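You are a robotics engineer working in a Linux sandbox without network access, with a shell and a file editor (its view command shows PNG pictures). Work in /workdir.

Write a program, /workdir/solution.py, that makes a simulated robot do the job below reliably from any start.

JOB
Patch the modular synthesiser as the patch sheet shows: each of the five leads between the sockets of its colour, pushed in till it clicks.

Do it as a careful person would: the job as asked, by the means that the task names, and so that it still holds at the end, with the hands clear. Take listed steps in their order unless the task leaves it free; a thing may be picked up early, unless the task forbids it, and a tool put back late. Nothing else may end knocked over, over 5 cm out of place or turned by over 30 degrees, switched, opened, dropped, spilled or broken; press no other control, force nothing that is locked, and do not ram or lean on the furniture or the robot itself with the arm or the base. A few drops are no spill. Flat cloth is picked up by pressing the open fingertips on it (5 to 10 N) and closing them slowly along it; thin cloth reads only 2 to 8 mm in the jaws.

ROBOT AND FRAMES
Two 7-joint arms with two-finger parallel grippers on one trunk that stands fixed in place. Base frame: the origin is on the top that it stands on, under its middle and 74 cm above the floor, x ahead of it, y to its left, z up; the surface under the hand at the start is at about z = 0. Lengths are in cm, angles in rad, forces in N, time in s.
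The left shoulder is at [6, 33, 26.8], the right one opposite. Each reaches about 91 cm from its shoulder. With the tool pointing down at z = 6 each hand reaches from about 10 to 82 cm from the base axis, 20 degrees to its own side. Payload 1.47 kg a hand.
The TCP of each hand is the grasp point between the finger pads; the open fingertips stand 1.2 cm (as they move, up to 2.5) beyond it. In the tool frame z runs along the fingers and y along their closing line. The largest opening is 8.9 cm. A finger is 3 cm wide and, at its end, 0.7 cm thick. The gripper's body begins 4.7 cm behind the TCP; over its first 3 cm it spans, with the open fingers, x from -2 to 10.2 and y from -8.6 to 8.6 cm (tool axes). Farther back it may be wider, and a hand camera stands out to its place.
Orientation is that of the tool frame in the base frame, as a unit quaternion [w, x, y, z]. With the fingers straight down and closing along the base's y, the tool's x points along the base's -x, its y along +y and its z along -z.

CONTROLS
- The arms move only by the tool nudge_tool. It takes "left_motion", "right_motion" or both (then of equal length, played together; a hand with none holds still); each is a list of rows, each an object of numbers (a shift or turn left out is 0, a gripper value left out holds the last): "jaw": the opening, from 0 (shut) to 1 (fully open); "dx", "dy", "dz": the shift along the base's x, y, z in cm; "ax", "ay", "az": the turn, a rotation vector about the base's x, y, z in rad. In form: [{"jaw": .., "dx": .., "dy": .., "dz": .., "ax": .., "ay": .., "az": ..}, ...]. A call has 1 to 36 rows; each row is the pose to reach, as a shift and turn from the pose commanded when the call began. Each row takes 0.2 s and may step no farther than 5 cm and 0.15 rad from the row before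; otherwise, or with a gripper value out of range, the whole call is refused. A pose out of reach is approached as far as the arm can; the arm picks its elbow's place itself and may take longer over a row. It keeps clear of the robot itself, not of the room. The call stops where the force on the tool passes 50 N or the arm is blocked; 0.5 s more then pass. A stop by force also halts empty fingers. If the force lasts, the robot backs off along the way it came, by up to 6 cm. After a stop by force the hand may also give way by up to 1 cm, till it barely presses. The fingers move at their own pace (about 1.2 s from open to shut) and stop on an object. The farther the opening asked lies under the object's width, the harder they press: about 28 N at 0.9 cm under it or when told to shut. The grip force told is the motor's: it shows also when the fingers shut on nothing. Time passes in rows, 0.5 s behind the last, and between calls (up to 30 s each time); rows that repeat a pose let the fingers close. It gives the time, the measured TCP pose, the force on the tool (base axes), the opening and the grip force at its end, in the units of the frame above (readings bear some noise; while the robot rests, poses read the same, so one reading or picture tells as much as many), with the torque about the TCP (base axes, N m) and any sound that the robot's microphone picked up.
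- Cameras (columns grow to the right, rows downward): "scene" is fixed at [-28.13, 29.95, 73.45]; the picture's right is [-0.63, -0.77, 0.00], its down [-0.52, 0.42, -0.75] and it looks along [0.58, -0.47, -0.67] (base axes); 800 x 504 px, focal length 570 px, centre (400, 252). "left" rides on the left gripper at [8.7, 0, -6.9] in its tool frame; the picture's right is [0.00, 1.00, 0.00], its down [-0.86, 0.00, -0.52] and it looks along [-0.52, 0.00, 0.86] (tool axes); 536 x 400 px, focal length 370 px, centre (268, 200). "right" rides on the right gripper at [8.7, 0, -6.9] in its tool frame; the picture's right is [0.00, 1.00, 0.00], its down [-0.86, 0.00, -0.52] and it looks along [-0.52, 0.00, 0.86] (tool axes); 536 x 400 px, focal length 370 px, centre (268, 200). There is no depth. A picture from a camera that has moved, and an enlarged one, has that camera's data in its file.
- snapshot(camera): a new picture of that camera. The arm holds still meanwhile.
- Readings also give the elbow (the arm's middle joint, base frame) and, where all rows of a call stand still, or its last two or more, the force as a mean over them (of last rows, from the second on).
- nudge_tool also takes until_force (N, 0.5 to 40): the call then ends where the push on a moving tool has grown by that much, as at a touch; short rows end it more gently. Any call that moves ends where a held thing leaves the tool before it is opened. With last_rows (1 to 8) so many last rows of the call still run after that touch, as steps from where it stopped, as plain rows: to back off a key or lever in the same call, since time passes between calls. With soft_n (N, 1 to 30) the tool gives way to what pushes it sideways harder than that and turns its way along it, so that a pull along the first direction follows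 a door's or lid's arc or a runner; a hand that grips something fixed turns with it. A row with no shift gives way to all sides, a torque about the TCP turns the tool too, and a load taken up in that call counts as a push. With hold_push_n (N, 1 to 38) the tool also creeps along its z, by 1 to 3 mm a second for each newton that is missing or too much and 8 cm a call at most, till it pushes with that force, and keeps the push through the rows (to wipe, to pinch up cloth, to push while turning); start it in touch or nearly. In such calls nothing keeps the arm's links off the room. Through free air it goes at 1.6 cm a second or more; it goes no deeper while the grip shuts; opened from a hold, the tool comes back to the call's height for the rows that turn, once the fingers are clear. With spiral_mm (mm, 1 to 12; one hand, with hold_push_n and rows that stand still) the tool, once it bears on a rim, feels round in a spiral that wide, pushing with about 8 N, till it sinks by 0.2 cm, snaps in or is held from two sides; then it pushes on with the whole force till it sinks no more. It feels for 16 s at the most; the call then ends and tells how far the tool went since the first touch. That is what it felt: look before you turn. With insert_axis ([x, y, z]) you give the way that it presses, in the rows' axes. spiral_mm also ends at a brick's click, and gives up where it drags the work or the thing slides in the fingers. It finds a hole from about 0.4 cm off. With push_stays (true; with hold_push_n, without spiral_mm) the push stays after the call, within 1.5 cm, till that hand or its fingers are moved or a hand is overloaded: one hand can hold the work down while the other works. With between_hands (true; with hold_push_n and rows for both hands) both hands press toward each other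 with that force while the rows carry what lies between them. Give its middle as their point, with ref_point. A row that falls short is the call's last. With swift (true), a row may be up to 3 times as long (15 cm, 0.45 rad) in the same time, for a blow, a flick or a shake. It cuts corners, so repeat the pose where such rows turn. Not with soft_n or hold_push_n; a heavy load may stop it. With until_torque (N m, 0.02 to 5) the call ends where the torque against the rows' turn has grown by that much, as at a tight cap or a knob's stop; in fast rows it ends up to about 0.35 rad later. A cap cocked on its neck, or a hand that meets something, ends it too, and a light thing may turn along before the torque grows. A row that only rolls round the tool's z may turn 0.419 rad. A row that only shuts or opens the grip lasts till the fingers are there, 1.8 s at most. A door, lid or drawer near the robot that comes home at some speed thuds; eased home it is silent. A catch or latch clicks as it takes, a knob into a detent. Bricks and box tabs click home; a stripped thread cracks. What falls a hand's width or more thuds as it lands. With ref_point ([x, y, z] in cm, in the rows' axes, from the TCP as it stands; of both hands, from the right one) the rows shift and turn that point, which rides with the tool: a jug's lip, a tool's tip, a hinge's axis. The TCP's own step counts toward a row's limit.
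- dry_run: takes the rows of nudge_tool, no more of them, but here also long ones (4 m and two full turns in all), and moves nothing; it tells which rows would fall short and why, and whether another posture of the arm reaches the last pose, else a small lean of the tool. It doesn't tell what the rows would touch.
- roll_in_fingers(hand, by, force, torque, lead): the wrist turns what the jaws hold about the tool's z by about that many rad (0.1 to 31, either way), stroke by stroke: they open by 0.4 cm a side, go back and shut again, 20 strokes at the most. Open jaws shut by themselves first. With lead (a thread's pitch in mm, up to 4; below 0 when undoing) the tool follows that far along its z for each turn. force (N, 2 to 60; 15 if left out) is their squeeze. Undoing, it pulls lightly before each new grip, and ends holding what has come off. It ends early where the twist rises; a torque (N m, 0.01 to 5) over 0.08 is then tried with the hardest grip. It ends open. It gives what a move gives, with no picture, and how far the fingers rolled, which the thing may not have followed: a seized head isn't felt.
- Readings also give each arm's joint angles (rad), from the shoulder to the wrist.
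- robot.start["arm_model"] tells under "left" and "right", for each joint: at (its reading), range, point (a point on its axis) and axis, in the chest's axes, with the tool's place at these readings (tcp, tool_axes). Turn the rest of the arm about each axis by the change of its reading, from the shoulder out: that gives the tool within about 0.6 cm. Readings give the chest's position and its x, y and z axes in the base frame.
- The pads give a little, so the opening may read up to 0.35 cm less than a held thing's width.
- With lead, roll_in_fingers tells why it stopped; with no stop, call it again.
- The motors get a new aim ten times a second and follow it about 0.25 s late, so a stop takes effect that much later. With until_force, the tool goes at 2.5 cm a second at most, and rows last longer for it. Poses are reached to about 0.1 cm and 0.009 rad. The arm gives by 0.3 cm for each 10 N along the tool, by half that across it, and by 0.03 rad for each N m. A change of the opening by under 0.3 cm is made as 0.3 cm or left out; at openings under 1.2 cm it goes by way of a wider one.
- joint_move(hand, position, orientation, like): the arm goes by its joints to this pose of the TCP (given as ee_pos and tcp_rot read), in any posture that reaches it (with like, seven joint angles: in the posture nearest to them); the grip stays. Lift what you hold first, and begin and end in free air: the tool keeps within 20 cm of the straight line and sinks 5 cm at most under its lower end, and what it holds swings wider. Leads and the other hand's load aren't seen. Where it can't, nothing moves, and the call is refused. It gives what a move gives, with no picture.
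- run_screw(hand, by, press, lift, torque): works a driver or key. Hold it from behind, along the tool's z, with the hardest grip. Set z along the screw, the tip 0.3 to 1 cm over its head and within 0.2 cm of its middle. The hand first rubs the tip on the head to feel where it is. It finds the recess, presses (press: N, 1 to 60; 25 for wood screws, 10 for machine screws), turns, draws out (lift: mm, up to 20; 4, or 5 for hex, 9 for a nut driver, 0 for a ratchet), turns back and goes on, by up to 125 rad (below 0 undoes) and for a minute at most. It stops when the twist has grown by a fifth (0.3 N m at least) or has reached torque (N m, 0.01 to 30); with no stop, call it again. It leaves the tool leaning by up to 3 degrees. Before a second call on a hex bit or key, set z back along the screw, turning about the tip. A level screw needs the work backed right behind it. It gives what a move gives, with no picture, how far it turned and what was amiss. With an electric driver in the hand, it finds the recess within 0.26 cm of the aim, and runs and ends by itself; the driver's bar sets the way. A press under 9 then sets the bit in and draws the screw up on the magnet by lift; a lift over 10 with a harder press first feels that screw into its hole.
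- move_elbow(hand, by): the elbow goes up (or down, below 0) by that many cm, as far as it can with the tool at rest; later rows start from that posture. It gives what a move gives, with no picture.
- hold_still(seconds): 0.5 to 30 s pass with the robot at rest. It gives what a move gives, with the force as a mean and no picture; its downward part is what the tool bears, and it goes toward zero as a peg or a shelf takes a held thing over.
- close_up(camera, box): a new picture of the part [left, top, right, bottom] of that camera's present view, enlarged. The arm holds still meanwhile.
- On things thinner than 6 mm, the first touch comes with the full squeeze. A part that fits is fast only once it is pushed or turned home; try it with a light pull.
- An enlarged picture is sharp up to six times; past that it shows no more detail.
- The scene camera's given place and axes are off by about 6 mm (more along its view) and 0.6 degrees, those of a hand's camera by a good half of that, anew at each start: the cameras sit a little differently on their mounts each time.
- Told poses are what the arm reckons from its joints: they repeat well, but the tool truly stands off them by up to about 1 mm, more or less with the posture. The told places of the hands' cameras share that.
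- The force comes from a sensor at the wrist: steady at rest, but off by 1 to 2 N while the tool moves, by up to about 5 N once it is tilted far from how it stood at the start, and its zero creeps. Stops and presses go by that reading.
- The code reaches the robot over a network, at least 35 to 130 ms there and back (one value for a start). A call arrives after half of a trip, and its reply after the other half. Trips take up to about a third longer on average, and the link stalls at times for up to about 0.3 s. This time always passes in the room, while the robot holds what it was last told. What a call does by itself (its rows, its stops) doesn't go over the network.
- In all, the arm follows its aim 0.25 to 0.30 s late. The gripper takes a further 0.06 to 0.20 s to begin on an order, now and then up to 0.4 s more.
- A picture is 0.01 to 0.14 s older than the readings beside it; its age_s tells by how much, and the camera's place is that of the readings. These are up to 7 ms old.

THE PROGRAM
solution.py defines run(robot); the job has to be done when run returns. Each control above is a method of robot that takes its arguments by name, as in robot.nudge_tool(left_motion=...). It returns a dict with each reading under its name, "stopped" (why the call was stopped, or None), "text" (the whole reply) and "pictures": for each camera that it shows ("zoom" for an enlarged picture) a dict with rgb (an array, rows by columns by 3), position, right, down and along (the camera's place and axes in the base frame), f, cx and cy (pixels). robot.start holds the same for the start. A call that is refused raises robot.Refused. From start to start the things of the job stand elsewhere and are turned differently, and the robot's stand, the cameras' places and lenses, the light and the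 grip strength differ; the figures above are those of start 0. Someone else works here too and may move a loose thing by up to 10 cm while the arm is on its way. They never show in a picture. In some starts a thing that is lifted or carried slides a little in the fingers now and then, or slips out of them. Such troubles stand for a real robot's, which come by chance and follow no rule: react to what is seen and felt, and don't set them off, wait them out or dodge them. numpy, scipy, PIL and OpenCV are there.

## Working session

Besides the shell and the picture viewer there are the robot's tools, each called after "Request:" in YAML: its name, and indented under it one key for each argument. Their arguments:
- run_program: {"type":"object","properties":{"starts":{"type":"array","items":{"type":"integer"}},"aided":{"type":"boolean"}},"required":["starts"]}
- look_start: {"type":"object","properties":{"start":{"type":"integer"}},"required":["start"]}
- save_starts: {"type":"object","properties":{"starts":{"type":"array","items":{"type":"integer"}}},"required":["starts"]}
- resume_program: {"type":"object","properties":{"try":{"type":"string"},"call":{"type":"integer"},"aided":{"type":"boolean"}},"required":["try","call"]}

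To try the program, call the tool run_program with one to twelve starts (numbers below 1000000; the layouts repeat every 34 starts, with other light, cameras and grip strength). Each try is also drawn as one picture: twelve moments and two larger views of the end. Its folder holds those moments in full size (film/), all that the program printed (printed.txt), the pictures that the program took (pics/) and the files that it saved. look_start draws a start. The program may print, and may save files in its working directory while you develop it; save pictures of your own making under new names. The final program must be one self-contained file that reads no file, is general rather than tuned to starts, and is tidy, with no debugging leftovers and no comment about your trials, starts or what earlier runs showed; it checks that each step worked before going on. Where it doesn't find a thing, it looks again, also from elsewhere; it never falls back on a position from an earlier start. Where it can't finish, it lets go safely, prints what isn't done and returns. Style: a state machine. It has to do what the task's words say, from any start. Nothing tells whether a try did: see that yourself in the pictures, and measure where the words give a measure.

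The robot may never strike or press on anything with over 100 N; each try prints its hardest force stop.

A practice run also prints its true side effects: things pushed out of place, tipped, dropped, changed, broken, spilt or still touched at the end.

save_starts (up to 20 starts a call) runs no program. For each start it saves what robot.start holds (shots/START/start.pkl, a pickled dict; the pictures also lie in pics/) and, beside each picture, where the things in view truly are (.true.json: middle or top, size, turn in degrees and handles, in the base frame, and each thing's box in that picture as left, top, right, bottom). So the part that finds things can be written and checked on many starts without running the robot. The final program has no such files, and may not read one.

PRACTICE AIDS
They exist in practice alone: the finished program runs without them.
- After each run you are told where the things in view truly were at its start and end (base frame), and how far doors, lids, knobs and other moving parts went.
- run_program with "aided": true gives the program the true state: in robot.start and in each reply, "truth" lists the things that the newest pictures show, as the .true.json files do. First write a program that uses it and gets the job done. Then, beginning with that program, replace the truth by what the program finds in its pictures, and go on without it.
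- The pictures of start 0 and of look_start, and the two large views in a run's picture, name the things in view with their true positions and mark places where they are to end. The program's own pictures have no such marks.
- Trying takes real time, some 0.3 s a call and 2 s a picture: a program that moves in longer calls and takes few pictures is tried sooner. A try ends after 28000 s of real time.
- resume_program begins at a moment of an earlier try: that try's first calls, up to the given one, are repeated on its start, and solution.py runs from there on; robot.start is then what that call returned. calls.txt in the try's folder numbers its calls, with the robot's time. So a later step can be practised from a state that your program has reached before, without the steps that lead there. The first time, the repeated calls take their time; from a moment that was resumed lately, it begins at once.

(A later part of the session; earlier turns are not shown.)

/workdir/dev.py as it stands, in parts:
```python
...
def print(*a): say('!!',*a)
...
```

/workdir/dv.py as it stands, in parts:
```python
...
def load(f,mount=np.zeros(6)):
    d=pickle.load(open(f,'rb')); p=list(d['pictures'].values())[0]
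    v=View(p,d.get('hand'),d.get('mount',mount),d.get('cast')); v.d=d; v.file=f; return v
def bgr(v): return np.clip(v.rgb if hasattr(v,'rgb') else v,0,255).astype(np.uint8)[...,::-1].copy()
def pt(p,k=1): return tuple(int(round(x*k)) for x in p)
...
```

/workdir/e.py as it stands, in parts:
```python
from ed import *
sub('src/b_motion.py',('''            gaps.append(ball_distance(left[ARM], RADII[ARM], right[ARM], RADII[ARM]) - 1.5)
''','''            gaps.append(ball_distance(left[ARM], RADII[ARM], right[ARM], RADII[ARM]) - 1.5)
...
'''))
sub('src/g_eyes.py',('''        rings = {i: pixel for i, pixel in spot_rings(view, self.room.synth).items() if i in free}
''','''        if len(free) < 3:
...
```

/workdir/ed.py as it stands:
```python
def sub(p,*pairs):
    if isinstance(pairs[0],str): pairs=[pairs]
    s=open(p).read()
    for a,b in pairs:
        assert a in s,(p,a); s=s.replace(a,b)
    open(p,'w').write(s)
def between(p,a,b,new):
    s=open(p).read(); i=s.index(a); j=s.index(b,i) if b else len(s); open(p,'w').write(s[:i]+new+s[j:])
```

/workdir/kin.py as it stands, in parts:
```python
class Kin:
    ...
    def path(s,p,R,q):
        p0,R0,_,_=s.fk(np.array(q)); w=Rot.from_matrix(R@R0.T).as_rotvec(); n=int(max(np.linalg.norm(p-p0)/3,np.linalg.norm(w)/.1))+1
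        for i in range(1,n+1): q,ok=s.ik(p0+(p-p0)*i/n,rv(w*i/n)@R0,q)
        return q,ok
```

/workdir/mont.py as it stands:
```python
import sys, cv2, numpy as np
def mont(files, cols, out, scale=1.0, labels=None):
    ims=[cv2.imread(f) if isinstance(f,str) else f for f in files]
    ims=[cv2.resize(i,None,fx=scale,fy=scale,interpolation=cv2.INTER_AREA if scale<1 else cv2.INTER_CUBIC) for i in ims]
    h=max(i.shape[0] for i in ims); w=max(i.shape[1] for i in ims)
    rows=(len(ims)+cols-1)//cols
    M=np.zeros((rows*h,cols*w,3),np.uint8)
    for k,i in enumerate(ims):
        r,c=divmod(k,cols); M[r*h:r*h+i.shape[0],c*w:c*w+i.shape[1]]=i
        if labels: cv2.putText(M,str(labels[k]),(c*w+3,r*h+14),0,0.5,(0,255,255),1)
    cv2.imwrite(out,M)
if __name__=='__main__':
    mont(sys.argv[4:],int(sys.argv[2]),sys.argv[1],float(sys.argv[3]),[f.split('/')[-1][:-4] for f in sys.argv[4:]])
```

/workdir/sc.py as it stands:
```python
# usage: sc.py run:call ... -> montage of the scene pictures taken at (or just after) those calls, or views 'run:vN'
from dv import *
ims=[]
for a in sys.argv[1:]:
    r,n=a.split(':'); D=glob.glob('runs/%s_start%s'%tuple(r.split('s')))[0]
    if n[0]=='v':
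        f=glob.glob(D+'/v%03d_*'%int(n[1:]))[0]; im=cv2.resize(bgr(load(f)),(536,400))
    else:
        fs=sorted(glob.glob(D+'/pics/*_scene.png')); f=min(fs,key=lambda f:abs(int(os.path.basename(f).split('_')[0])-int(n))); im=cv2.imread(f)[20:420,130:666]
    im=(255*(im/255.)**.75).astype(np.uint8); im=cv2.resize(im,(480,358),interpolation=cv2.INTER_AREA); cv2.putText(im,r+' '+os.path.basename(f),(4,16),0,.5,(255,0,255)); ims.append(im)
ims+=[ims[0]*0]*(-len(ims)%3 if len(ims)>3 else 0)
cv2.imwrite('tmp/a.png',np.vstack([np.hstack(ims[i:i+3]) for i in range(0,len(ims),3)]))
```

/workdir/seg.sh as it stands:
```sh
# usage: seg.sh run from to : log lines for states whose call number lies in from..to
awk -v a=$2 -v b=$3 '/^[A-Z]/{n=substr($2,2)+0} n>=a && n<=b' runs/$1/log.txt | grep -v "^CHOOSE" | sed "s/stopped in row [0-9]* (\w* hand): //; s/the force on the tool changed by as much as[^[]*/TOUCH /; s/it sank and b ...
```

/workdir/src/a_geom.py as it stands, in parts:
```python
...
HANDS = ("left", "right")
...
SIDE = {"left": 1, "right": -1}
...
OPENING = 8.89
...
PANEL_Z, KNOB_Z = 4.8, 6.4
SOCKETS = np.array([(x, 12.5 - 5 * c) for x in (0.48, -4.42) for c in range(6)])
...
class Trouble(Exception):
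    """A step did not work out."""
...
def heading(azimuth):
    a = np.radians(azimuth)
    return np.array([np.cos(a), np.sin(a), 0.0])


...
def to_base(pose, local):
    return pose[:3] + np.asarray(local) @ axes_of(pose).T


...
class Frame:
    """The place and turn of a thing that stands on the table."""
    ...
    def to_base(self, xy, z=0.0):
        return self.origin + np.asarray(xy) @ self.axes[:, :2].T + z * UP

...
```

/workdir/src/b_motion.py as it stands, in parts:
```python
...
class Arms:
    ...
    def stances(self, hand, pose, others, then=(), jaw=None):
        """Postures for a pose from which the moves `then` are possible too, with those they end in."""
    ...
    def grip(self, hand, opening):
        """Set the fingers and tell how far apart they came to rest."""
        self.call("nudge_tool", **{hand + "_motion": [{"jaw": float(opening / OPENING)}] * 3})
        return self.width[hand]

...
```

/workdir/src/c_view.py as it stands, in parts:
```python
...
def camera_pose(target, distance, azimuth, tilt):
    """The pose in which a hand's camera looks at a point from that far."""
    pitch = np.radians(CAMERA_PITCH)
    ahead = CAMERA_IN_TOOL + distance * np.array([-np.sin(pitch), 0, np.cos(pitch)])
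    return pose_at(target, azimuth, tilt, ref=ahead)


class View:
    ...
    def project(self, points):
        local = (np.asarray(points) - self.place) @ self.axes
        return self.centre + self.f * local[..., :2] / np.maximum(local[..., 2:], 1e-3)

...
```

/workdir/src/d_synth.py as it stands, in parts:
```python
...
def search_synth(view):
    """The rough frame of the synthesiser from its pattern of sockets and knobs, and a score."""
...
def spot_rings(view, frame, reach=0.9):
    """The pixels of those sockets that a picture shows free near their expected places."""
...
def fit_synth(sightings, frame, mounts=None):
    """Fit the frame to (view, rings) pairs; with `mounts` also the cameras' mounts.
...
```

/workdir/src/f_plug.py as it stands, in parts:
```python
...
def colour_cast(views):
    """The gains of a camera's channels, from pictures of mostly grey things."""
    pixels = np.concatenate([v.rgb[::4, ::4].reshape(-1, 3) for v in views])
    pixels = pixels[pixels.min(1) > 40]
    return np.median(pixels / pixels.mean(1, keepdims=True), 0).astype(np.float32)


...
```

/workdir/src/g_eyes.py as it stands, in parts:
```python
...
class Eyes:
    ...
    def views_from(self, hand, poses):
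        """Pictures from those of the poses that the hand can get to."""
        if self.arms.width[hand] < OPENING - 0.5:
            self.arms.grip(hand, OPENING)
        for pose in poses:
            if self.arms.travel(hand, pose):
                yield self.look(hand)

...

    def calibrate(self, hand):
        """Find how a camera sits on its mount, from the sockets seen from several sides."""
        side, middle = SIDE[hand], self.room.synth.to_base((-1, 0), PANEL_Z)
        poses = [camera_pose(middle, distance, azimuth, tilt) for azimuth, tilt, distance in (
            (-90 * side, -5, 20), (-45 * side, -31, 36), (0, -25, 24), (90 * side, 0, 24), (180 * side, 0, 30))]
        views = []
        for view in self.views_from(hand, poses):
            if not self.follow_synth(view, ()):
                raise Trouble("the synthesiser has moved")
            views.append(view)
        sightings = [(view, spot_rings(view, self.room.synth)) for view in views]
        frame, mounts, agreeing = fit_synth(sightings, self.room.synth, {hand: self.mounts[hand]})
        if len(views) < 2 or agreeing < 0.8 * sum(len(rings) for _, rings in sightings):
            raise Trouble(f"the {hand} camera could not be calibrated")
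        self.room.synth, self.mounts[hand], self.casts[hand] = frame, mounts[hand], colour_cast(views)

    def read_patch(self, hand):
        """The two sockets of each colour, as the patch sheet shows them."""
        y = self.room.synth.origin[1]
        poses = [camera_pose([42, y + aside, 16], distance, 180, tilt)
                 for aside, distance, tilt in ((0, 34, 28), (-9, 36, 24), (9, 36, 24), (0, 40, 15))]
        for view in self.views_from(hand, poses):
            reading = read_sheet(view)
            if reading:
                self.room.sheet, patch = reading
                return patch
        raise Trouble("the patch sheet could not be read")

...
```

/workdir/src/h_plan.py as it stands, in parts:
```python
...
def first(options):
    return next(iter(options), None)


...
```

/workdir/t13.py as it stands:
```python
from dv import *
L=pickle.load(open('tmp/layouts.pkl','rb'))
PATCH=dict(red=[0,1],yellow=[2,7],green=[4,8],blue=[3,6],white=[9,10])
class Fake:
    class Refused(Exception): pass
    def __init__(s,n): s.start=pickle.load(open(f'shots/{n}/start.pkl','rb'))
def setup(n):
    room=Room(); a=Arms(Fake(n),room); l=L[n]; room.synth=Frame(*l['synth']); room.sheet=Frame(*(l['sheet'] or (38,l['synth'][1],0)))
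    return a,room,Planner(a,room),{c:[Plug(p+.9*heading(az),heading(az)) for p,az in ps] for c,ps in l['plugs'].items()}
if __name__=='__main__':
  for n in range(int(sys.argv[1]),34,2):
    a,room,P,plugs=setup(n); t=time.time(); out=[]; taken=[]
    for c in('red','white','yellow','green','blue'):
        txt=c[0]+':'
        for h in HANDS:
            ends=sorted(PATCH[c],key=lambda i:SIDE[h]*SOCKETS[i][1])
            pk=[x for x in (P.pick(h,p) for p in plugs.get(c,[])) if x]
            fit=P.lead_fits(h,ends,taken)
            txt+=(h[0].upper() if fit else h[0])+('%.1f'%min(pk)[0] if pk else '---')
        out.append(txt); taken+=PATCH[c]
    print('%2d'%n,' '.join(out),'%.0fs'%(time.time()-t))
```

```bash
cd /workdir; cat src/d_synth.py
```

```text
# -------------------------------------------------- finding the synthesiser

def level_grid(x_range, y_range, z, density):
    """Points of a level plane, as an image with x along its rows."""
    xs = np.arange(x_range[0], x_range[1], 1 / density)
    ys = np.arange(y_range[0], y_range[1], 1 / density)
    return np.stack(np.broadcast_arrays(xs[:, None], ys[None], z), -1)


def polar_grid(radius, density):
    n = int(radius * density)
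    x, y = np.mgrid[-n:n + 1, -n:n + 1] / density
    return np.hypot(x, y), np.arctan2(y, x)


def mean_under(image, weights):
    return cv2.filter2D(image, -1, (weights / weights.sum()).astype(np.float32),
                        borderType=cv2.BORDER_REPLICATE)


def ring_contrast(grey, density, inner=0.33, outer=0.62):
    """How much darker than all around it a ring is, for each place of an image."""
    r, angle = polar_grid(outer + 0.45, density)
    ring = (r >= inner) & (r < outer - 0.03)
    around = (r > outer + 0.05) & (r < outer + 0.38)
    contrasts = []
    for middle in np.arange(4) * np.pi / 2:
        quarter = np.cos(angle - middle) > 0.6
        light = mean_under(grey, around & quarter)
        contrasts.append((light - mean_under(grey, ring & quarter)) / (light + 15))
    return np.min(contrasts, 0)


def search_synth(view):
    """The rough frame of the synthesiser from its pattern of sockets and knobs, and a score."""
    density = 6
    grid = level_grid((4, 46), (-52, 38), PANEL_Z, density)
    maps = []
    for lift, inner, outer, spread in ((0.0, 0.3, 0.62, 3), (0.9, 0.0, 0.9, 5)):
        points = grid + lift * UP
        contrast = ring_contrast(view.sample(points).mean(-1), density, inner, outer)
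        contrast = np.clip(contrast, 0, 0.3) * view.shows(points, 3)
        maps.append(cv2.GaussianBlur(cv2.dilate(contrast, np.ones((spread, spread))), (0, 0), 1))
    best = (0.0, None)
    for yaw in np.arange(-45, 45.1, 1.0):
        frame = Frame(0, 0, yaw)
        total = sum(np.roll(layer, -np.round(spot[:2] * density).astype(int), (0, 1))
                    for layer, spots in zip(maps, (SOCKETS, KNOBS)) for spot in frame.to_base(spots))
        i, j = np.unravel_index(total.argmax(), total.shape)
        if total[i, j] > best[0]:
            best = (total[i, j], Frame(*grid[i, j, :2], yaw))
    return best[1], best[0] / (0.3 * (len(SOCKETS) + len(KNOBS)))


def peak_of(score):
    """The place of an image's highest value, finer than a pixel."""
    i, j = np.unravel_index(score[1:-1, 1:-1].argmax(), np.subtract(score.shape, 2))
    near = score[i:i + 3, j:j + 3]
    fine = [0.5 * (a - c) / min(a - 2 * b + c, -1e-9) for a, b, c in (near[:, 1], near[1])]
    return np.array([i + 1, j + 1]) + np.clip(fine, -1, 1)


def spot_rings(view, frame, reach=0.9):
    """The pixels of those sockets that a picture shows free near their expected places."""
    density, found = 20, {}
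    half = reach + 1.1
    r, _ = polar_grid(1.0, density)
    for index, centre in enumerate(frame.to_base(SOCKETS, PANEL_Z)):
        if not view.shows(centre, 0.9 * view.scale(centre)) or view.scale(centre) < 6:
            continue
        grid = centre + level_grid((-half, half), (-half, half), 0.0, density)
        grey = view.sample(grid).mean(-1)
        contrast = ring_contrast(grey, density)[22:-22, 22:-22]
        if contrast.max() < 0.25:
            continue
        edge = mean_under(grey, (r > 0.62) & (r < 0.87)) - mean_under(grey, (r > 0.37) & (r < 0.62))
        edge = cv2.GaussianBlur(edge, (0, 0), 1.0)[22:-22, 22:-22]
        place = peak_of(np.where(ndimage.maximum_filter(contrast, 7) == contrast.max(), edge, 0))
        found[index] = view.project(grid[22, 22] + np.r_[place / density, 0])
    return found


def fit_synth(sightings, frame, mounts=None):
    """Fit the frame to (view, rings) pairs; with `mounts` also the cameras' mounts.

    Gives the frame, the mounts and the number of rings that agree.
    """
    cameras = sorted(mounts or ())
    spread = np.array([0.35] * 3 + [0.007] * 3)

    def misses(values):
        sockets = Frame(*values[:3]).to_base(SOCKETS, PANEL_Z)
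        parts = []
        for view, rings in sightings:
            if cameras:
                view.correct(values[3:].reshape(-1, 6)[cameras.index(view.camera)] * spread)
            for index, pixel in rings.items():
                parts.append((view.project(sockets[index]) - pixel) / view.scale(sockets[index]))
        return np.reshape(parts, (-1, 2))

    start = np.concatenate([frame.origin[:2], [frame.yaw]] + [mounts[c] / spread for c in cameras])
    values = least_squares(lambda v: np.r_[misses(v).ravel() / 0.08, 0.5 * v[3:]], start,
                           loss="soft_l1").x
    agreeing = int((np.linalg.norm(misses(values), axis=1) < 0.2).sum())
    return Frame(*values[:3]), dict(zip(cameras, values[3:].reshape(-1, 6) * spread)), agreeing
```

```bash
cd /workdir; for r in 0 7 2; do ls runs/026_start$r/v* | head -12 | xargs -n1 basename | tr '\n' ' '; echo; grep -v '^!!' runs/026_start$r/log.txt | head -5 | cut -c1-200; done; cat > t46.py <<'E'
from dv import *
ims=[]
for r in (0,7,2):
    for f in sorted(glob.glob(f'runs/026_start{r}/v*'))[:8]:
        v=load(f); s=v.d['synth']; 
        if s is None: continue
        fr=Frame(*s); rings=spot_rings(v,fr); print(r,os.path.basename(f),v.d['hand'],v.d['pose'][v.d['hand']].round(),np.round(s,2),len(rings), (fit_synth([(v,rings)],fr)[2] if rings else 0))
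        if r==2:
            im=bgr(v)
            for p in fr.to_base(SOCKETS,PANEL_Z): cv2.circle(im,pt(v.project(p)),3,(255,0,255),-1)
            ims.append(cv2.resize(im,(400,300)))
ims+=[ims[0]*0]*(-len(ims)%4)
cv2.imwrite('tmp/a.png',np.vstack([np.hstack(ims[i:i+4]) for i in range(0,len(ims),4)]))
E
python t46.py
```

```text
v009_survey_None.pkl v011_survey_None.pkl v013_survey_None.pkl v015_survey_None.pkl v019_survey_None.pkl v022_survey_None.pkl v026_survey_None.pkl v028_survey_None.pkl v035_survey_None.pkl v047_survey_None.pkl v056_survey_None.pkl v068_survey_None.pkl 
SURVEY #0 t=0 real=0 None left 
   [ 23.74 -20.51   0.  ] 9.518129472564352 set() {'red': [([30.0, -48.0], 'green'), ([30.0, -44.0], 'green')], 'yellow': [], 'green': [([12.0, -45.0],), ([13.0, -41.0], 'green')], 'blue': [], 'white'
RECOVER #29 t=56 real=115 None left 
SURVEY #31 t=57 real=119 None left 
   [ 23.59 -20.37   0.  ] 9.134050112701546 set() {'red': [([30.0, -48.0], 'green'), ([30.0, -44.0], 'green')], 'yellow': [], 'green': [([12.0, -45.0],), ([13.0, -41.0], 'green')], 'blue': [], 'white'
v009_survey_None.pkl v011_survey_None.pkl v013_survey_None.pkl v015_survey_None.pkl v017_survey_None.pkl v019_survey_None.pkl v021_survey_None.pkl v029_survey_None.pkl v041_survey_None.pkl v050_survey_None.pkl v062_survey_None.pkl v071_survey_None.pkl 
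SURVEY #0 t=0 real=0 None left 
   [ 25.38 -22.19   0.  ] 0.7544493256102958 set() {'red': [([29.0, -47.0],), ([30.0, -43.0], 'red')], 'yellow': [], 'green': [([7.0, -52.0],), ([9.0, -56.0],)], 'blue': [], 'white': []}
RECOVER #22 t=35 real=70 None left 
SURVEY #24 t=36 real=76 None left 
   [ 25.46 -21.79   0.  ] 1.0884490449021174 set() {'red': [([29.0, -47.0],), ([30.0, -43.0], 'red')], 'yellow': [], 'green': [([7.0, -52.0],), ([9.0, -56.0],)], 'blue': [], 'white': []}
v010_survey_None.pkl v012_survey_None.pkl v014_survey_None.pkl v016_survey_None.pkl v018_survey_None.pkl v020_survey_None.pkl v022_survey_None.pkl v024_survey_None.pkl v026_survey_None.pkl v033_survey_None.pkl v035_survey_None.pkl v037_survey_None.pkl 
SURVEY #0 t=0 real=0 None left 
   [22.45  1.63  0.  ] 3.324565918286013 set() {'red': [([8.0, -15.0],), ([8.0, -11.0],)], 'yellow': [], 'green': [([25.0, -30.0],), ([24.0, -26.0],)], 'blue': [], 'white': []}
RECOVER #39 t=63 real=139 None left 
SURVEY #46 t=74 real=157 None left 
   [22.44  1.62  0.  ] 3.3376655826802053 set() {'red': [([8.0, -15.0],), ([8.0, -11.0],)], 'yellow': [], 'green': [([25.0, -30.0],), ([24.0, -26.0],)], 'blue': [], 'white': []}
0 v011_survey_None.pkl right [ 24. -20.  31. 180.  28.   0.] [ 23.31 -20.35   9.42] 0 0
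0 v013_survey_None.pkl right [ 22. -20.  15.  90.  -5.  -0.] [ 23.31 -20.35   9.42] 10 10
0 v015_survey_None.pkl right [ 20. -23.  30.  45. -31.   0.] [ 23.48 -20.8    9.48] 12 12
0 v019_survey_None.pkl right [ 22. -24.  18. -90.  -0.   0.] [ 23.32 -20.6    9.41] 10 10
0 v022_survey_None.pkl right [  16.  -20.   24. -180.    0.   -0.] [ 24.01 -20.19   9.46] 12 12
0 v026_survey_None.pkl right [  22.  -45.   32. -450.  -25.    0.] [ 23.74 -20.51   9.52] 4 4
0 v028_survey_None.pkl right [  22.  -64.   32. -450.  -25.   -0.] [ 23.74 -20.51   9.52] 0 0
7 v011_survey_None.pkl right [ 24. -22.  32. 180.  28.  -0.] [ 24.96 -22.11   0.74] 0 0
7 v013_survey_None.pkl right [ 24. -21.  15.  90.  -5.   0.] [ 24.96 -22.11   0.74] 10 10
7 v015_survey_None.pkl right [ 21. -25.  30.  45. -31.   0.] [ 25.14 -22.32   0.71] 12 12
7 v017_survey_None.pkl right [ 24. -26.  18. -90.  -0.   0.] [ 25.07 -22.22   0.74] 10 10
7 v019_survey_None.pkl right [ 22. -47.  32. -90. -25.  -0.] [ 25.38 -22.19   0.75] 4 4
7 v021_survey_None.pkl right [ 22. -66.  32. -90. -25.   0.] [ 25.38 -22.19   0.75] 0 0
7 v029_survey_None.pkl left [ 26.  -7.  45. 360. -22.   0.] [ 25.38 -22.19   0.75] 12 12
2 v012_survey_None.pkl right [  24.    1.   32. -180.   28.   -0.] [21.98  1.14  3.74] 0 0
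2 v014_survey_None.pkl right [  21.    2.   15. -270.   -5.    0.] [21.98  1.14  3.74] 10 10
2 v016_survey_None.pkl right [  18.   -2.   30. -315.  -31.   -0.] [22.38  1.41  3.71] 12 12
2 v018_survey_None.pkl right [  19.    1.   19. -360.  -25.    0.] [22.32  1.1   3.73] 12 12
2 v020_survey_None.pkl right [  21.   -3.   18. -450.   -0.   -0.] [21.99  1.2   3.78] 10 10
2 v022_survey_None.pkl right [  14.    1.   24. -540.    0.   -0.] [21.8   1.74  3.77] 12 12
2 v024_survey_None.pkl right [  22.  -23.   32. -450.  -25.    0.] [22.14  1.55  3.27] 4 4
```

View /workdir/tmp/a.png

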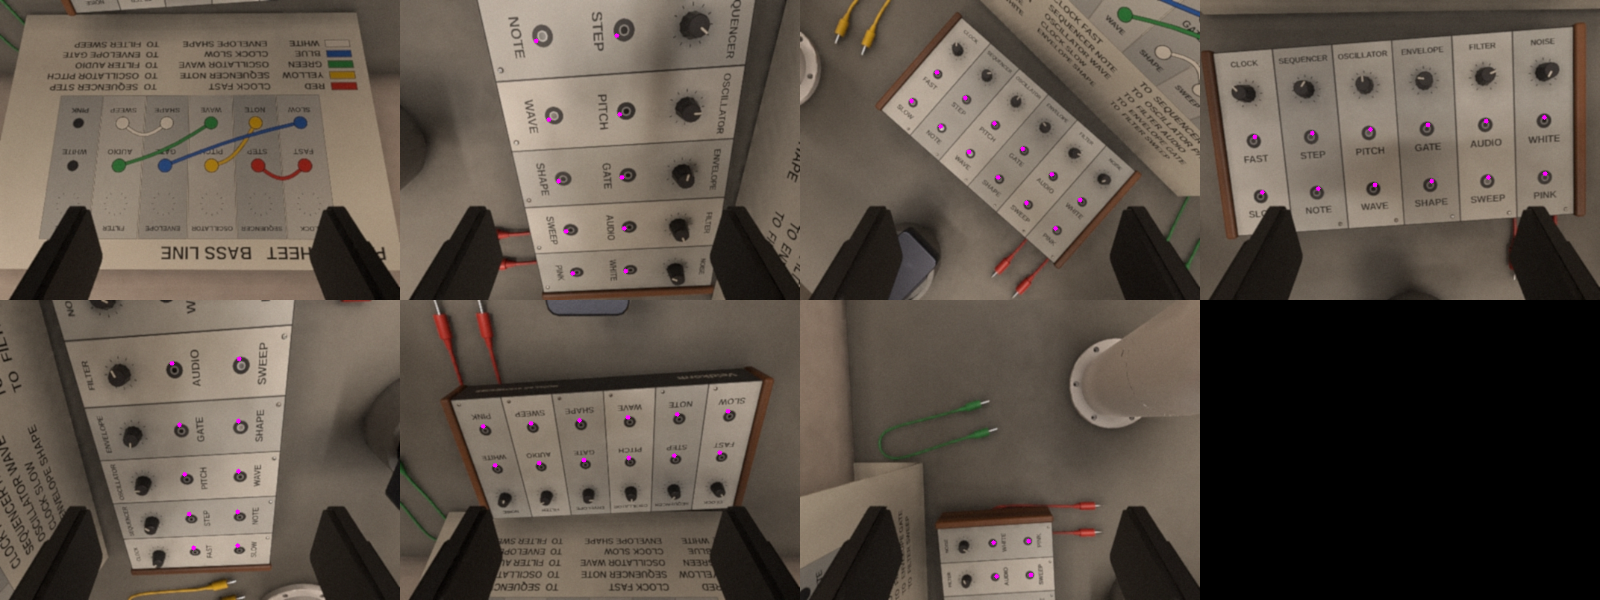

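```bash
cd /workdir; cat src/c_view.py | grep -n "def camera_pose" -A8; cat > t47.py <<'E'
from t13 import *
for n in (0,7,24,33,17,12,19,8,3):
    a,room,P,plugs=setup(n); a.q=dict(a.home); a.width={h:OPENING for h in HANDS}
    for hand in HANDS:
        side=SIDE[hand]; out=[]
        for azimuth,tilt,distance in ((-90, -5, 20), (-45, -31, 36), (0, -25, 24), (90, 0, 24), (180, 0, 30)):
            r='-'
            for k,(aside,lean,more) in enumerate(((0,0,0),(6,0,3),(10,-15*np.sin(np.radians(-azimuth)),6),(10,-25*np.sin(np.radians(-azimuth)),10))):
                pose=camera_pose(room.synth.to_base((-1,aside*side),PANEL_Z),distance+more,azimuth*side,tilt+lean)
                if first(a.stances(hand,pose,a.q)): r=str(k); break
            out.append(r)
        print(n,hand,''.join(out),end=' | ')
        mid=room.synth.to_base((-1,0),PANEL_Z)
        print(''.join('1' if first(a.stances(hand,camera_pose(mid,42,az*side,t),a.q)) else '-' for az,t in((0,-22),(-60,-10),(60,-10))),end='   ')
    print()
E
python t47.py
```

```text
9:def camera_pose(target, distance, azimuth, tilt):
10-    """The pose in which a hand's camera looks at a point from that far."""
11-    pitch = np.radians(CAMERA_PITCH)
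12-    ahead = CAMERA_IN_TOOL + distance * np.array([-np.sin(pitch), 0, np.cos(pitch)])
13-    return pose_at(target, azimuth, tilt, ref=ahead)
14-
15-
16-class View:
17-    """A picture with its camera.  `mount` corrects the camera's told place and axes."""
0 left 2231- | 111   0 right 00200 | 111   
7 left 2231- | 111   7 right 0020- | 111   
24 left 22-1- | 1-1   24 right 0320- | 111   
33 left 2231- | 111   33 right 0020- | 111   
17 left 11102 | 111   17 right 00000 | 111   
12 left 00000 | 111   12 right 00000 | 111   
19 left 00000 | 111   19 right 00000 | 111   
8 left 0000- | 111   8 right 00000 | 111   
3 left 00000 | 111   3 right 00000 | 111   
```

```bash
cd /workdir; cat > e_2.py <<'E'
from ed import *
between('src/g_eyes.py','    def calibrate(','    def read_patch','''    def calibrate(self, hand):
        """Find how a camera sits on its mount, from the sockets seen from several sides."""
        side, views = SIDE[hand], []
        for azimuth, tilt, distance in ((-90, -5, 20), (-45, -31, 36), (0, -25, 24), (90, 0, 24), (180, 0, 30)):
            poses = [camera_pose(self.room.synth.to_base((-1, aside * side), PANEL_Z), distance + back,
                                 azimuth * side, tilt + lean * heading(azimuth)[1])
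                     for aside, lean, back in ((0, 0, 0), (6, 0, 3), (10, 15, 6), (10, 25, 10))]
            views += itertools.islice(self.views_from(hand, poses), 1)
        sightings = [(view, spot_rings(view, self.room.synth, 1.8)) for view in views]
        frame, mounts, agreeing = fit_synth(sightings, self.room.synth, {hand: self.mounts[hand]})
        if len(views) < 2 or agreeing < max(12, 0.8 * sum(len(rings) for _, rings in sightings)):
            raise Trouble(f"the {hand} camera could not be calibrated")
        self.room.synth, self.mounts[hand], self.casts[hand] = frame, mounts[hand], colour_cast(views)

''')
sub('src/b_motion.py','[{"jaw": float(opening / OPENING)}]','[{"jaw": float(min(1, opening / OPENING))}]')
E
python e_2.py; bash seg.sh 026_start1 440 540 170
```

```text
INSERT_FIRST #454 t=814 blue left 
   #459 TOUCH 'right', [26.44, -11.82, 9.5], [0.0, -1.1, 0.2], 1.23)] d-0.18
   #461 held_plug 0.80 [-0.25 -0.04  3.73] [0.41 0.   0.91] err [-0.02 -0.05 -0.  ] tilt 0/1
   #463 TOUCH 'right', [27.92, -11.82, 8.65], [0.3, -0.7, 0.0], 1.23)] d0.88
   #465 standing 0.97 [ 26.53 -10.86   5.35] [-0. -0. -1.] err [-0.07  0.04  0.05] tilt 0/0
   #468 TOUCH ['heard: snap'] [('right', [27.08, -11.22, 7.63], [-0.4, -0.6, 0.3], 1.2)] d1.67
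   #470 standing 0.96 [ 26.53 -10.86   4.75] [-0. -0. -1.] err [-0.07  0.04 -0.05] tilt 0/1
TAKE #474 t=848 blue left 
   #481 plug_in_air 1.01 [26.55 -0.9  23.78] [-0.    0.87 -0.49] err [-0.05  0.02  0.02] tilt 60/60
INSERT_SECOND #490 t=870 blue left 
   #495 TOUCH 'right', [19.94, 4.49, 9.28], [0.2, -0.5, 0.5], 1.16)] d0.04
   #497 held_plug 0.69 [0.22 0.   3.13] [0.31 0.   0.95] err [ 0.04  0.01 -0.01] tilt 3/4
   #500 TOUCH ['heard: snap'] [('right', [21.21, 4.72, 7.82], [1.9, 1.4, 0.2], 1.16)] d1.43
   #502 standing 0.84 [21.66  4.12  4.78] [-0. -0. -1.] err [-0.04  0.02 -0.02] tilt 0/0
VERIFY #505 t=898 blue left 
!! VERIFY: the blue lead has come out
RECOVER #509 t=903 blue left 
UNPLUG #516 t=914 blue left 
   #525  ['heard: pop'] [('right', [26.61, -12.37, 10.47], [0.4, -1.7, -0.8], 1.23)] 
PUT_BACK #526 t=932 blue left 
   #528 TOUCH 'right', [23.48, -12.39, 33.33], [-0.2, 0.0, -2.7], 1.16)] 
   #529 TOUCH 'right', [23.36, -12.32, 34.2], [-0.1, 0.5, -3.6], 1.16)] 
!! PUT_BACK: the blue lead is caught
RECOVER #530 t=944 blue left 
   #532 the held thing left the tool; the commanded  ['heard: thud'] [('right', [23.33, -12.4, 38.29], [-0.1, -0.9, -0.6], 0.0)] 
!! RECOVER: the held thing left the tool; the commanded pose is now the measured one
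RECOVER #533 t=947 blue left 
SEARCH #540 t=959 blue left 
   [26.13 -8.57  0.  ] -0.14094736711609554 set() {'red': [], 'yellow': [], 'green': [], 'blue': [], 'white': []}
```

```bash
cd /workdir; cat > t48.py <<'E'
from dv import *
ims=[]
for a in sys.argv[1:]:
    r,n=a.split(':'); D=glob.glob('runs/%s_start%s'%tuple(r.split('s')))[0]
    f=sorted(glob.glob(D+'/v*_verify_*'))[0]; v=load(f); fr=Frame(*v.d['synth']); im=cv2.resize(bgr(v),None,fx=2,fy=2,interpolation=cv2.INTER_CUBIC)
    fr2,sc=search_synth(v); print(f,v.d['synth'],fr2.origin,fr2.yaw,sc,sorted(spot_rings(v,fr2,.4)))
    for p in fr2.to_base(SOCKETS,PANEL_Z): cv2.circle(im,pt(v.project(p),2),2,(255,0,255),-1)
    ims.append(im[100:600,136:936])
cv2.imwrite('tmp/a.png',np.hstack(ims))
E
python t48.py 026s1:0 026s19:0; bash seg.sh 026_start19 296 400 170
```

```text
runs/026_start1/v508_verify_blue.pkl (np.float64(26.106495058703477), np.float64(-8.480273921910552), np.float64(0.043751003942912384)) [26.17 -8.33  0.  ] 0.0 0.7846788 [1, 3, 4, 5, 6, 8, 11]
runs/026_start19/v397_verify_yellow.pkl (np.float64(22.9403578054112), np.float64(9.88134490469133), np.float64(-6.892424317972685)) [23.    9.83  0.  ] -7.0 0.7895763 [0, 1, 3, 4, 5, 6, 8]
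INSERT_SECOND #310 t=614 yellow right 
   #315 TOUCH 'left', [22.83, 12.0, 9.2], [0.0, -0.3, 1.0], 1.15)] d0.04
   #317 held_plug 0.69 [ 0.25 -0.12  3.04] [0.26 0.   0.97] err [ 0.08 -0.15  0.01] tilt 0/1
   #319 TOUCH 'left', [24.2, 11.85, 8.39], [0.3, 0.6, 1.2], 1.15)] d0.81
   #320 TOUCH 'left', [24.21, 11.81, 8.4], [-0.3, 0.5, 3.6], 1.15)] d0.80
   #322 standing 1.00 [23.77 12.23  5.33] [-0. -0. -1.] err [ 0.07  0.03 -0.07] tilt 0/1
   #325 TOUCH 'left', [24.34, 11.85, 8.4], [-0.5, 0.5, 4.6], 1.15)] d0.90
   #327 standing 0.98 [23.77 12.23  5.38] [-0. -0. -1.] err [ 0.07  0.03 -0.02] tilt 0/1
   #330 TOUCH 'left', [24.38, 11.89, 8.37], [0.1, -1.2, 4.3], 1.22)] d0.86
   #332 standing 0.98 [23.77 12.23  5.38] [-0. -0. -1.] err [ 0.07  0.03 -0.02] tilt 0/1
   #335 TOUCH 'left', [24.28, 11.89, 8.34], [-1.3, 0.9, 4.4], 1.15)] d0.89
   #337 standing 1.01 [23.77 12.23  5.35] [-0. -0. -1.] err [-0.03  0.03 -0.05] tilt 0/1
   #340 TOUCH 'left', [24.28, 11.91, 8.34], [-0.3, -0.1, 5.1], 1.15)] d0.92
!! INSERT_SECOND: the yellow plug does not click in
RECOVER #341 t=668 yellow right 
INSERT_SECOND #344 t=672 yellow right 
   #349 TOUCH 'left', [22.95, 12.04, 9.12], [0.0, -0.2, 1.8], 1.15)] d0.14
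   #351 held_plug 0.70 [ 0.23 -0.06  2.96] [0.23 0.   0.97] err [ 0.09 -0.12 -0.01] tilt 2/1
   #353 TOUCH 'left', [23.95, 12.05, 8.43], [0.8, -0.9, 1.6], 1.15)] d0.72
   #354 TOUCH 'left', [23.95, 12.03, 8.38], [1.6, -2.8, 1.3], 1.15)] d0.77
   #356 standing 0.93 [23.78 12.24  5.4 ] [-0. -0. -1.] err [ 0.08  0.04 -0.1 ] tilt 0/1
   #359 TOUCH 'left', [24.3, 11.86, 8.3], [-1.0, 0.5, 4.3], 1.15)] d0.96
   #361 standing 1.00 [23.78 12.24  5.35] [-0. -0. -1.] err [ 0.08  0.04 -0.05] tilt 0/1
   #364 TOUCH 'left', [24.27, 11.88, 8.31], [-1.4, 0.4, 5.4], 1.15)] d0.91
   #366 standing 1.01 [23.78 12.24  5.35] [-0. -0. -1.] err [-0.02  0.04 -0.05] tilt 0/1
   #369 TOUCH 'left', [24.31, 11.88, 8.26], [0.3, -1.9, 4.4], 1.15)] d1.00
   #371 standing 0.99 [23.78 12.24  5.38] [-0. -0. -1.] err [-0.02  0.04 -0.02] tilt 0/1
   #374 TOUCH ['heard: snap'] [('left', [24.3, 11.8, 7.77], [-0.9, -0.3, 2.1], 1.15)] d1.45
!! INSERT_SECOND: the yellow plug does not click in
RECOVER #375 t=725 yellow right 
   #377  ['heard: pop'] [('left', [24.3, 11.83, 11.84], [0.7, -0.1, 0.7], 1.15)] 
INSERT_SECOND #378 t=728 yellow right 
   #383 TOUCH 'left', [22.91, 12.11, 9.15], [0.0, -0.7, 1.8], 1.15)] d0.08
   #385 held_plug 0.71 [ 0.11 -0.07  3.02] [0.23 0.   0.97] err [ 0.   -0.01  0.03] tilt 1/0
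   #387 TOUCH 'left', [24.38, 11.76, 8.29], [-0.4, 0.0, 1.8], 1.15)] d0.84
   #388 TOUCH ['heard: snap'] [('left', [24.39, 11.75, 7.74], [-0.1, 0.0, 2.5], 1.15)] d1.38
   #390 standing 1.02 [23.77 12.24  4.73] [-0. -0. -1.] err [-0.03  0.04 -0.07] tilt 0/1
VERIFY #393 t=755 yellow right 
!! VERIFY: the red lead has come out
RECOVER #398 t=762 red right 
   #400 nudge_tool was refused: 1.001124859392576 is not a number from 0 to 1 {} {'left': [1.28, -0.81, -0.03, 2.38, -0.39, 1.46, 1.28], 'right': [-0.71, -0.71, -0.01, 2.
!! RECOVER: nudge_tool was refused: 1.001124859392576 is not a number from 0 to 1
```

View /workdir/tmp/a.png

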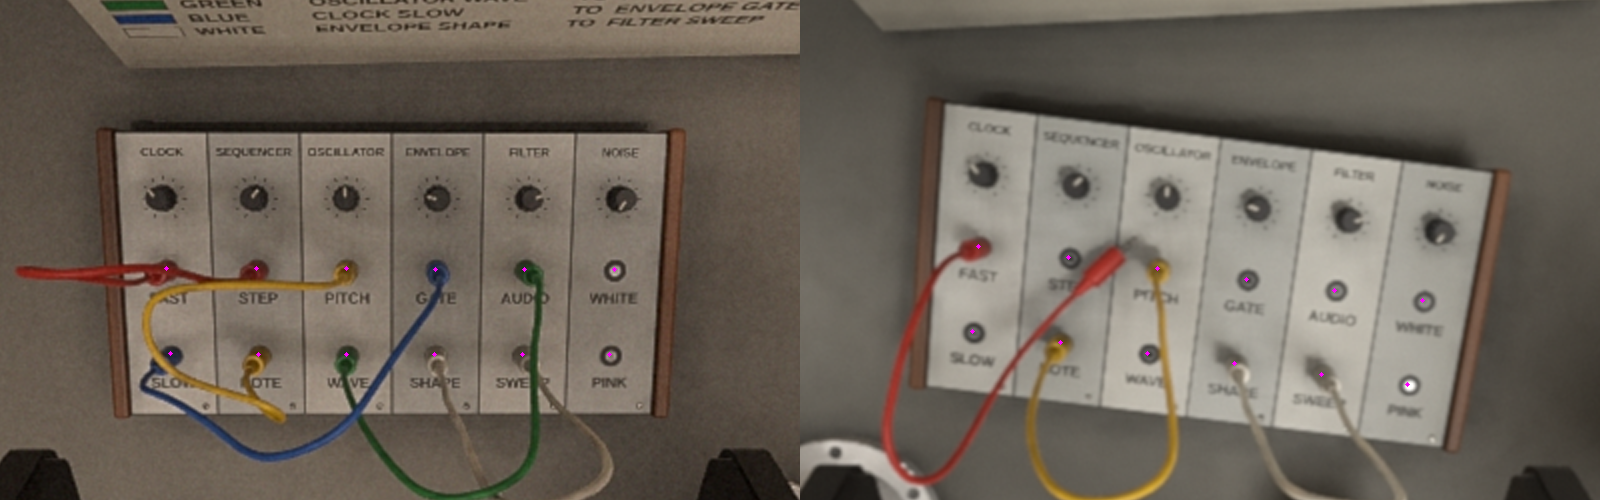

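```bash
cd /workdir; grep -n "pop" runs/026_start*/log.txt | cut -c1-190; bash seg.sh 026_start19 255 300 150; grep -n "def ink_of" -A28 src/*.py | cut -d- -f3- ; sed -n 16,71p src/c_view.py
```

```text
runs/026_start1/log.txt:132:   #525  ['heard: pop'] [('right', [26.61, -12.37, 10.47], [0.4, -1.7, -0.8], 1.23)] 
runs/026_start19/log.txt:67:   #291  ['heard: pop'] [('left', [22.03, 19.47, 25.64], [-0.1, -0.2, 0.3], 2.59)] 
runs/026_start19/log.txt:100:   #377  ['heard: pop'] [('left', [24.3, 11.83, 11.84], [0.7, -0.1, 0.7], 1.15)] 
runs/026_start8/log.txt:61:   #249  ['heard: pop'] [('right', [15.4, -14.34, 10.38], [-0.6, -0.5, 0.5], 1.21)] 
CATCH #258 t=528 yellow right 
   #267 plug_in_air 0.84 [22.32 -2.69 22.85] [ 0.05 -0.05 -1.  ] err [-0.02 -0.05  0.05] tilt 4/4
   #269 plug_in_air 0.85 [22.32 -2.68 22.85] [ 0.04 -0.05 -1.  ] err [-0.01 -0.04  0.04] tilt 3/4
INSERT_FIRST #273 t=553 yellow right 
   #278 TOUCH 'left', [19.28, 18.66, 9.43], [0.3, -0.2, 1.0], 1.25)] d-0.05
   #280 held_plug 0.69 [-0.27 -0.    3.66] [0.41 0.   0.91] err [0.01 0.05 0.01] tilt 0/0
   #282 TOUCH 'left', [20.88, 18.69, 8.53], [0.4, -1.1, 2.1], 1.25)] d0.91
   #284 standing 0.97 [19.44 17.73  5.35] [-0. -0. -1.] err [-0.06  0.03  0.05] tilt 0/0
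   #287 TOUCH ['heard: snap'] [('left', [20.05, 18.09, 7.67], [0.4, 0.5, 1.8], 1.25)] d1.56
   #289 standing 0.83 [19.44 17.73  4.7 ] [-0. -0. -1.] err [-0.06  0.03 -0.1 ] tilt 0/0
   #291  ['heard: pop'] [('left', [22.03, 19.47, 25.64], [-0.1, -0.2, 0.3], 2.59)] 
TAKE #293 t=588 yellow right 
   #301 plug_in_air 0.95 [19.48  7.85 23.81] [ 0.   -0.76 -0.65] err [-0.03 -0.06 -0.01] tilt 50/50
src/f_plug.py:34:def ink_of(view, colour, scale):
    """How well each pixel matches a lead's colour, from 0 to 1."""
    logs = np.log(cv2.GaussianBlur(view.rgb / view.cast, (0, 0), max(0.5, 0.015 * scale)) + 12)
    a, b = np.moveaxis(logs @ CHROMA, -1, 0)
    strength = np.hypot(a, b)
    if colour == "white":
        light = logs.mean(-1)
        small = cv2.resize(light, None, fx=2.5 / scale, fy=2.5 / scale, interpolation=cv2.INTER_AREA)
        ground = cv2.resize(ndimage.median_filter(small, 13, mode="reflect"), light.shape[::-1])
        ink = np.clip((light - ground) / 0.4, 0, 1) * np.clip((0.26 - strength) / 0.12, 0, 1)
    else:
        hue, full = TINTS[colour]
        off = np.abs(wrap(np.degrees(np.arctan2(b, a)) - hue))
        ink = np.minimum(strength / full, 1) * np.clip((30 - off) / 14, 0, 1)
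    return ink.astype(np.float32)


def outline():
    """Points of a plug's outline: part, place along the axis, radius, angle round the axis, rounding."""
    rear, end = -BARREL_LENGTH, -BARREL_LENGTH - GUARD_LENGTH
    arc = np.radians([30, 43, 56, 68, 112, 124, 137, 150])
    parts = []
    for angle in (0.0, np.pi):
        parts.append([(-t, BARREL_RADIUS, angle, 0) for t in np.linspace(0.1, 1.95, 9)])
        parts.append([(rear - t, 0.385 - 0.14 * t, angle, 0) for t in (0.45, 0.6, 0.75, 0.9)])
        parts.append([(t, PIN_RADIUS, angle, 0) for t in (0.5, 0.65, 0.8, 0.95)])
    parts.append([(0, BARREL_RADIUS, a, 0) for a in arc])  # the far rim of the front face
    parts.append([(0, BARREL_RADIUS, -a, 0) for a in arc])  # its near rim
    parts.append([(rear + 0.15, BARREL_RADIUS - 0.15, -a, 0.15) for a in np.radians([15, 25, 35, 145, 155, 165])])
class View:
    """A picture with its camera.  `mount` corrects the camera's told place and axes."""

    def __init__(self, picture, camera, mount=np.zeros(6), cast=None):
        self.rgb = np.asarray(picture["rgb"], np.float32)
        self.camera = camera
        self.cast = colour_cast([self]) if cast is None else cast
        self.f = float(picture["f"])
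        self.centre = np.array([picture["cx"], picture["cy"]], float) - 0.5
        self.told_place = np.array(picture["position"], float)
        self.told_axes = np.array([picture[k] for k in ("right", "down", "along")], float).T
        self.correct(mount)

    def correct(self, mount):
        self.place = self.told_place + self.told_axes @ mount[:3]
        self.axes = self.told_axes @ turn(mount[3:])

    def in_tool(self, pose):
        """The same picture, with its camera given in the frame of the hand at a pose."""
        view = copy.copy(self)
        view.place, view.axes = to_tool(pose, self.place), axes_of(pose).T @ self.axes
        return view

    def project(self, points):
        local = (np.asarray(points) - self.place) @ self.axes
        return self.centre + self.f * local[..., :2] / np.maximum(local[..., 2:], 1e-3)

    def ray(self, pixels):
        flat = (np.asarray(pixels, float) - self.centre) / self.f
        return np.concatenate([flat, np.ones_like(flat[..., :1])], -1) @ self.axes.T

    def on_level(self, pixels, z):
        ray = self.ray(pixels)
        return self.place + ray * (z - self.place[2]) / ray[..., 2:]

    def scale(self, point):
        """Pixels for each cm at that point."""
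        return self.f / ((np.asarray(point) - self.place) @ self.axes[:, 2])

    def shows(self, points, border=0):
        return self.covers(self.project(points), border)

    def covers(self, pixels, border):
        return ((pixels >= border) & (pixels <= np.array(self.rgb.shape[1::-1]) - 1 - border)).all(-1)

    def sample(self, points, image=None):
        return sample(self.rgb if image is None else image, self.project(points))


def sample(image, pixels):
    """The picture's values at any array of pixel places."""
    pixels = np.asarray(pixels, np.float32)
    flat = pixels.reshape(-1, 2)
    padded = np.concatenate([flat, np.zeros((-len(flat) % 512, 2), np.float32)]).reshape(-1, 512, 2)
    values = cv2.remap(image, padded, None, cv2.INTER_LINEAR, borderMode=cv2.BORDER_REPLICATE)
    return values.reshape(-1, *image.shape[2:])[:len(flat)].reshape(pixels.shape[:-1] + image.shape[2:])
```

```bash
cd /workdir; ls runs/026_start19/pics | grep -E "^(27[0-9]|28[0-9]|29[0-9])" | grep png | tr '\n' ' '; python sc.py 026s19:273 026s19:v280 026s19:v284 026s19:v289 026s19:293 026s19:v299; grep -n "def colour_cast" -A8 src/c_view.py; grep -n "^TINTS\|^CHROMA" -A1 src/f_plug.py
```

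```text
278_scene.png 286_zoom.png 288_zoom.png 296_scene.png 6:CHROMA = np.array([[1, -1, 0], [1, 1, -2]]).T / np.sqrt([2, 6])
7:TINTS = {"red": (33, 0.7), "yellow": (82, 0.8), "green": (168, 0.42), "blue": (-116, 0.6)}
8-
```

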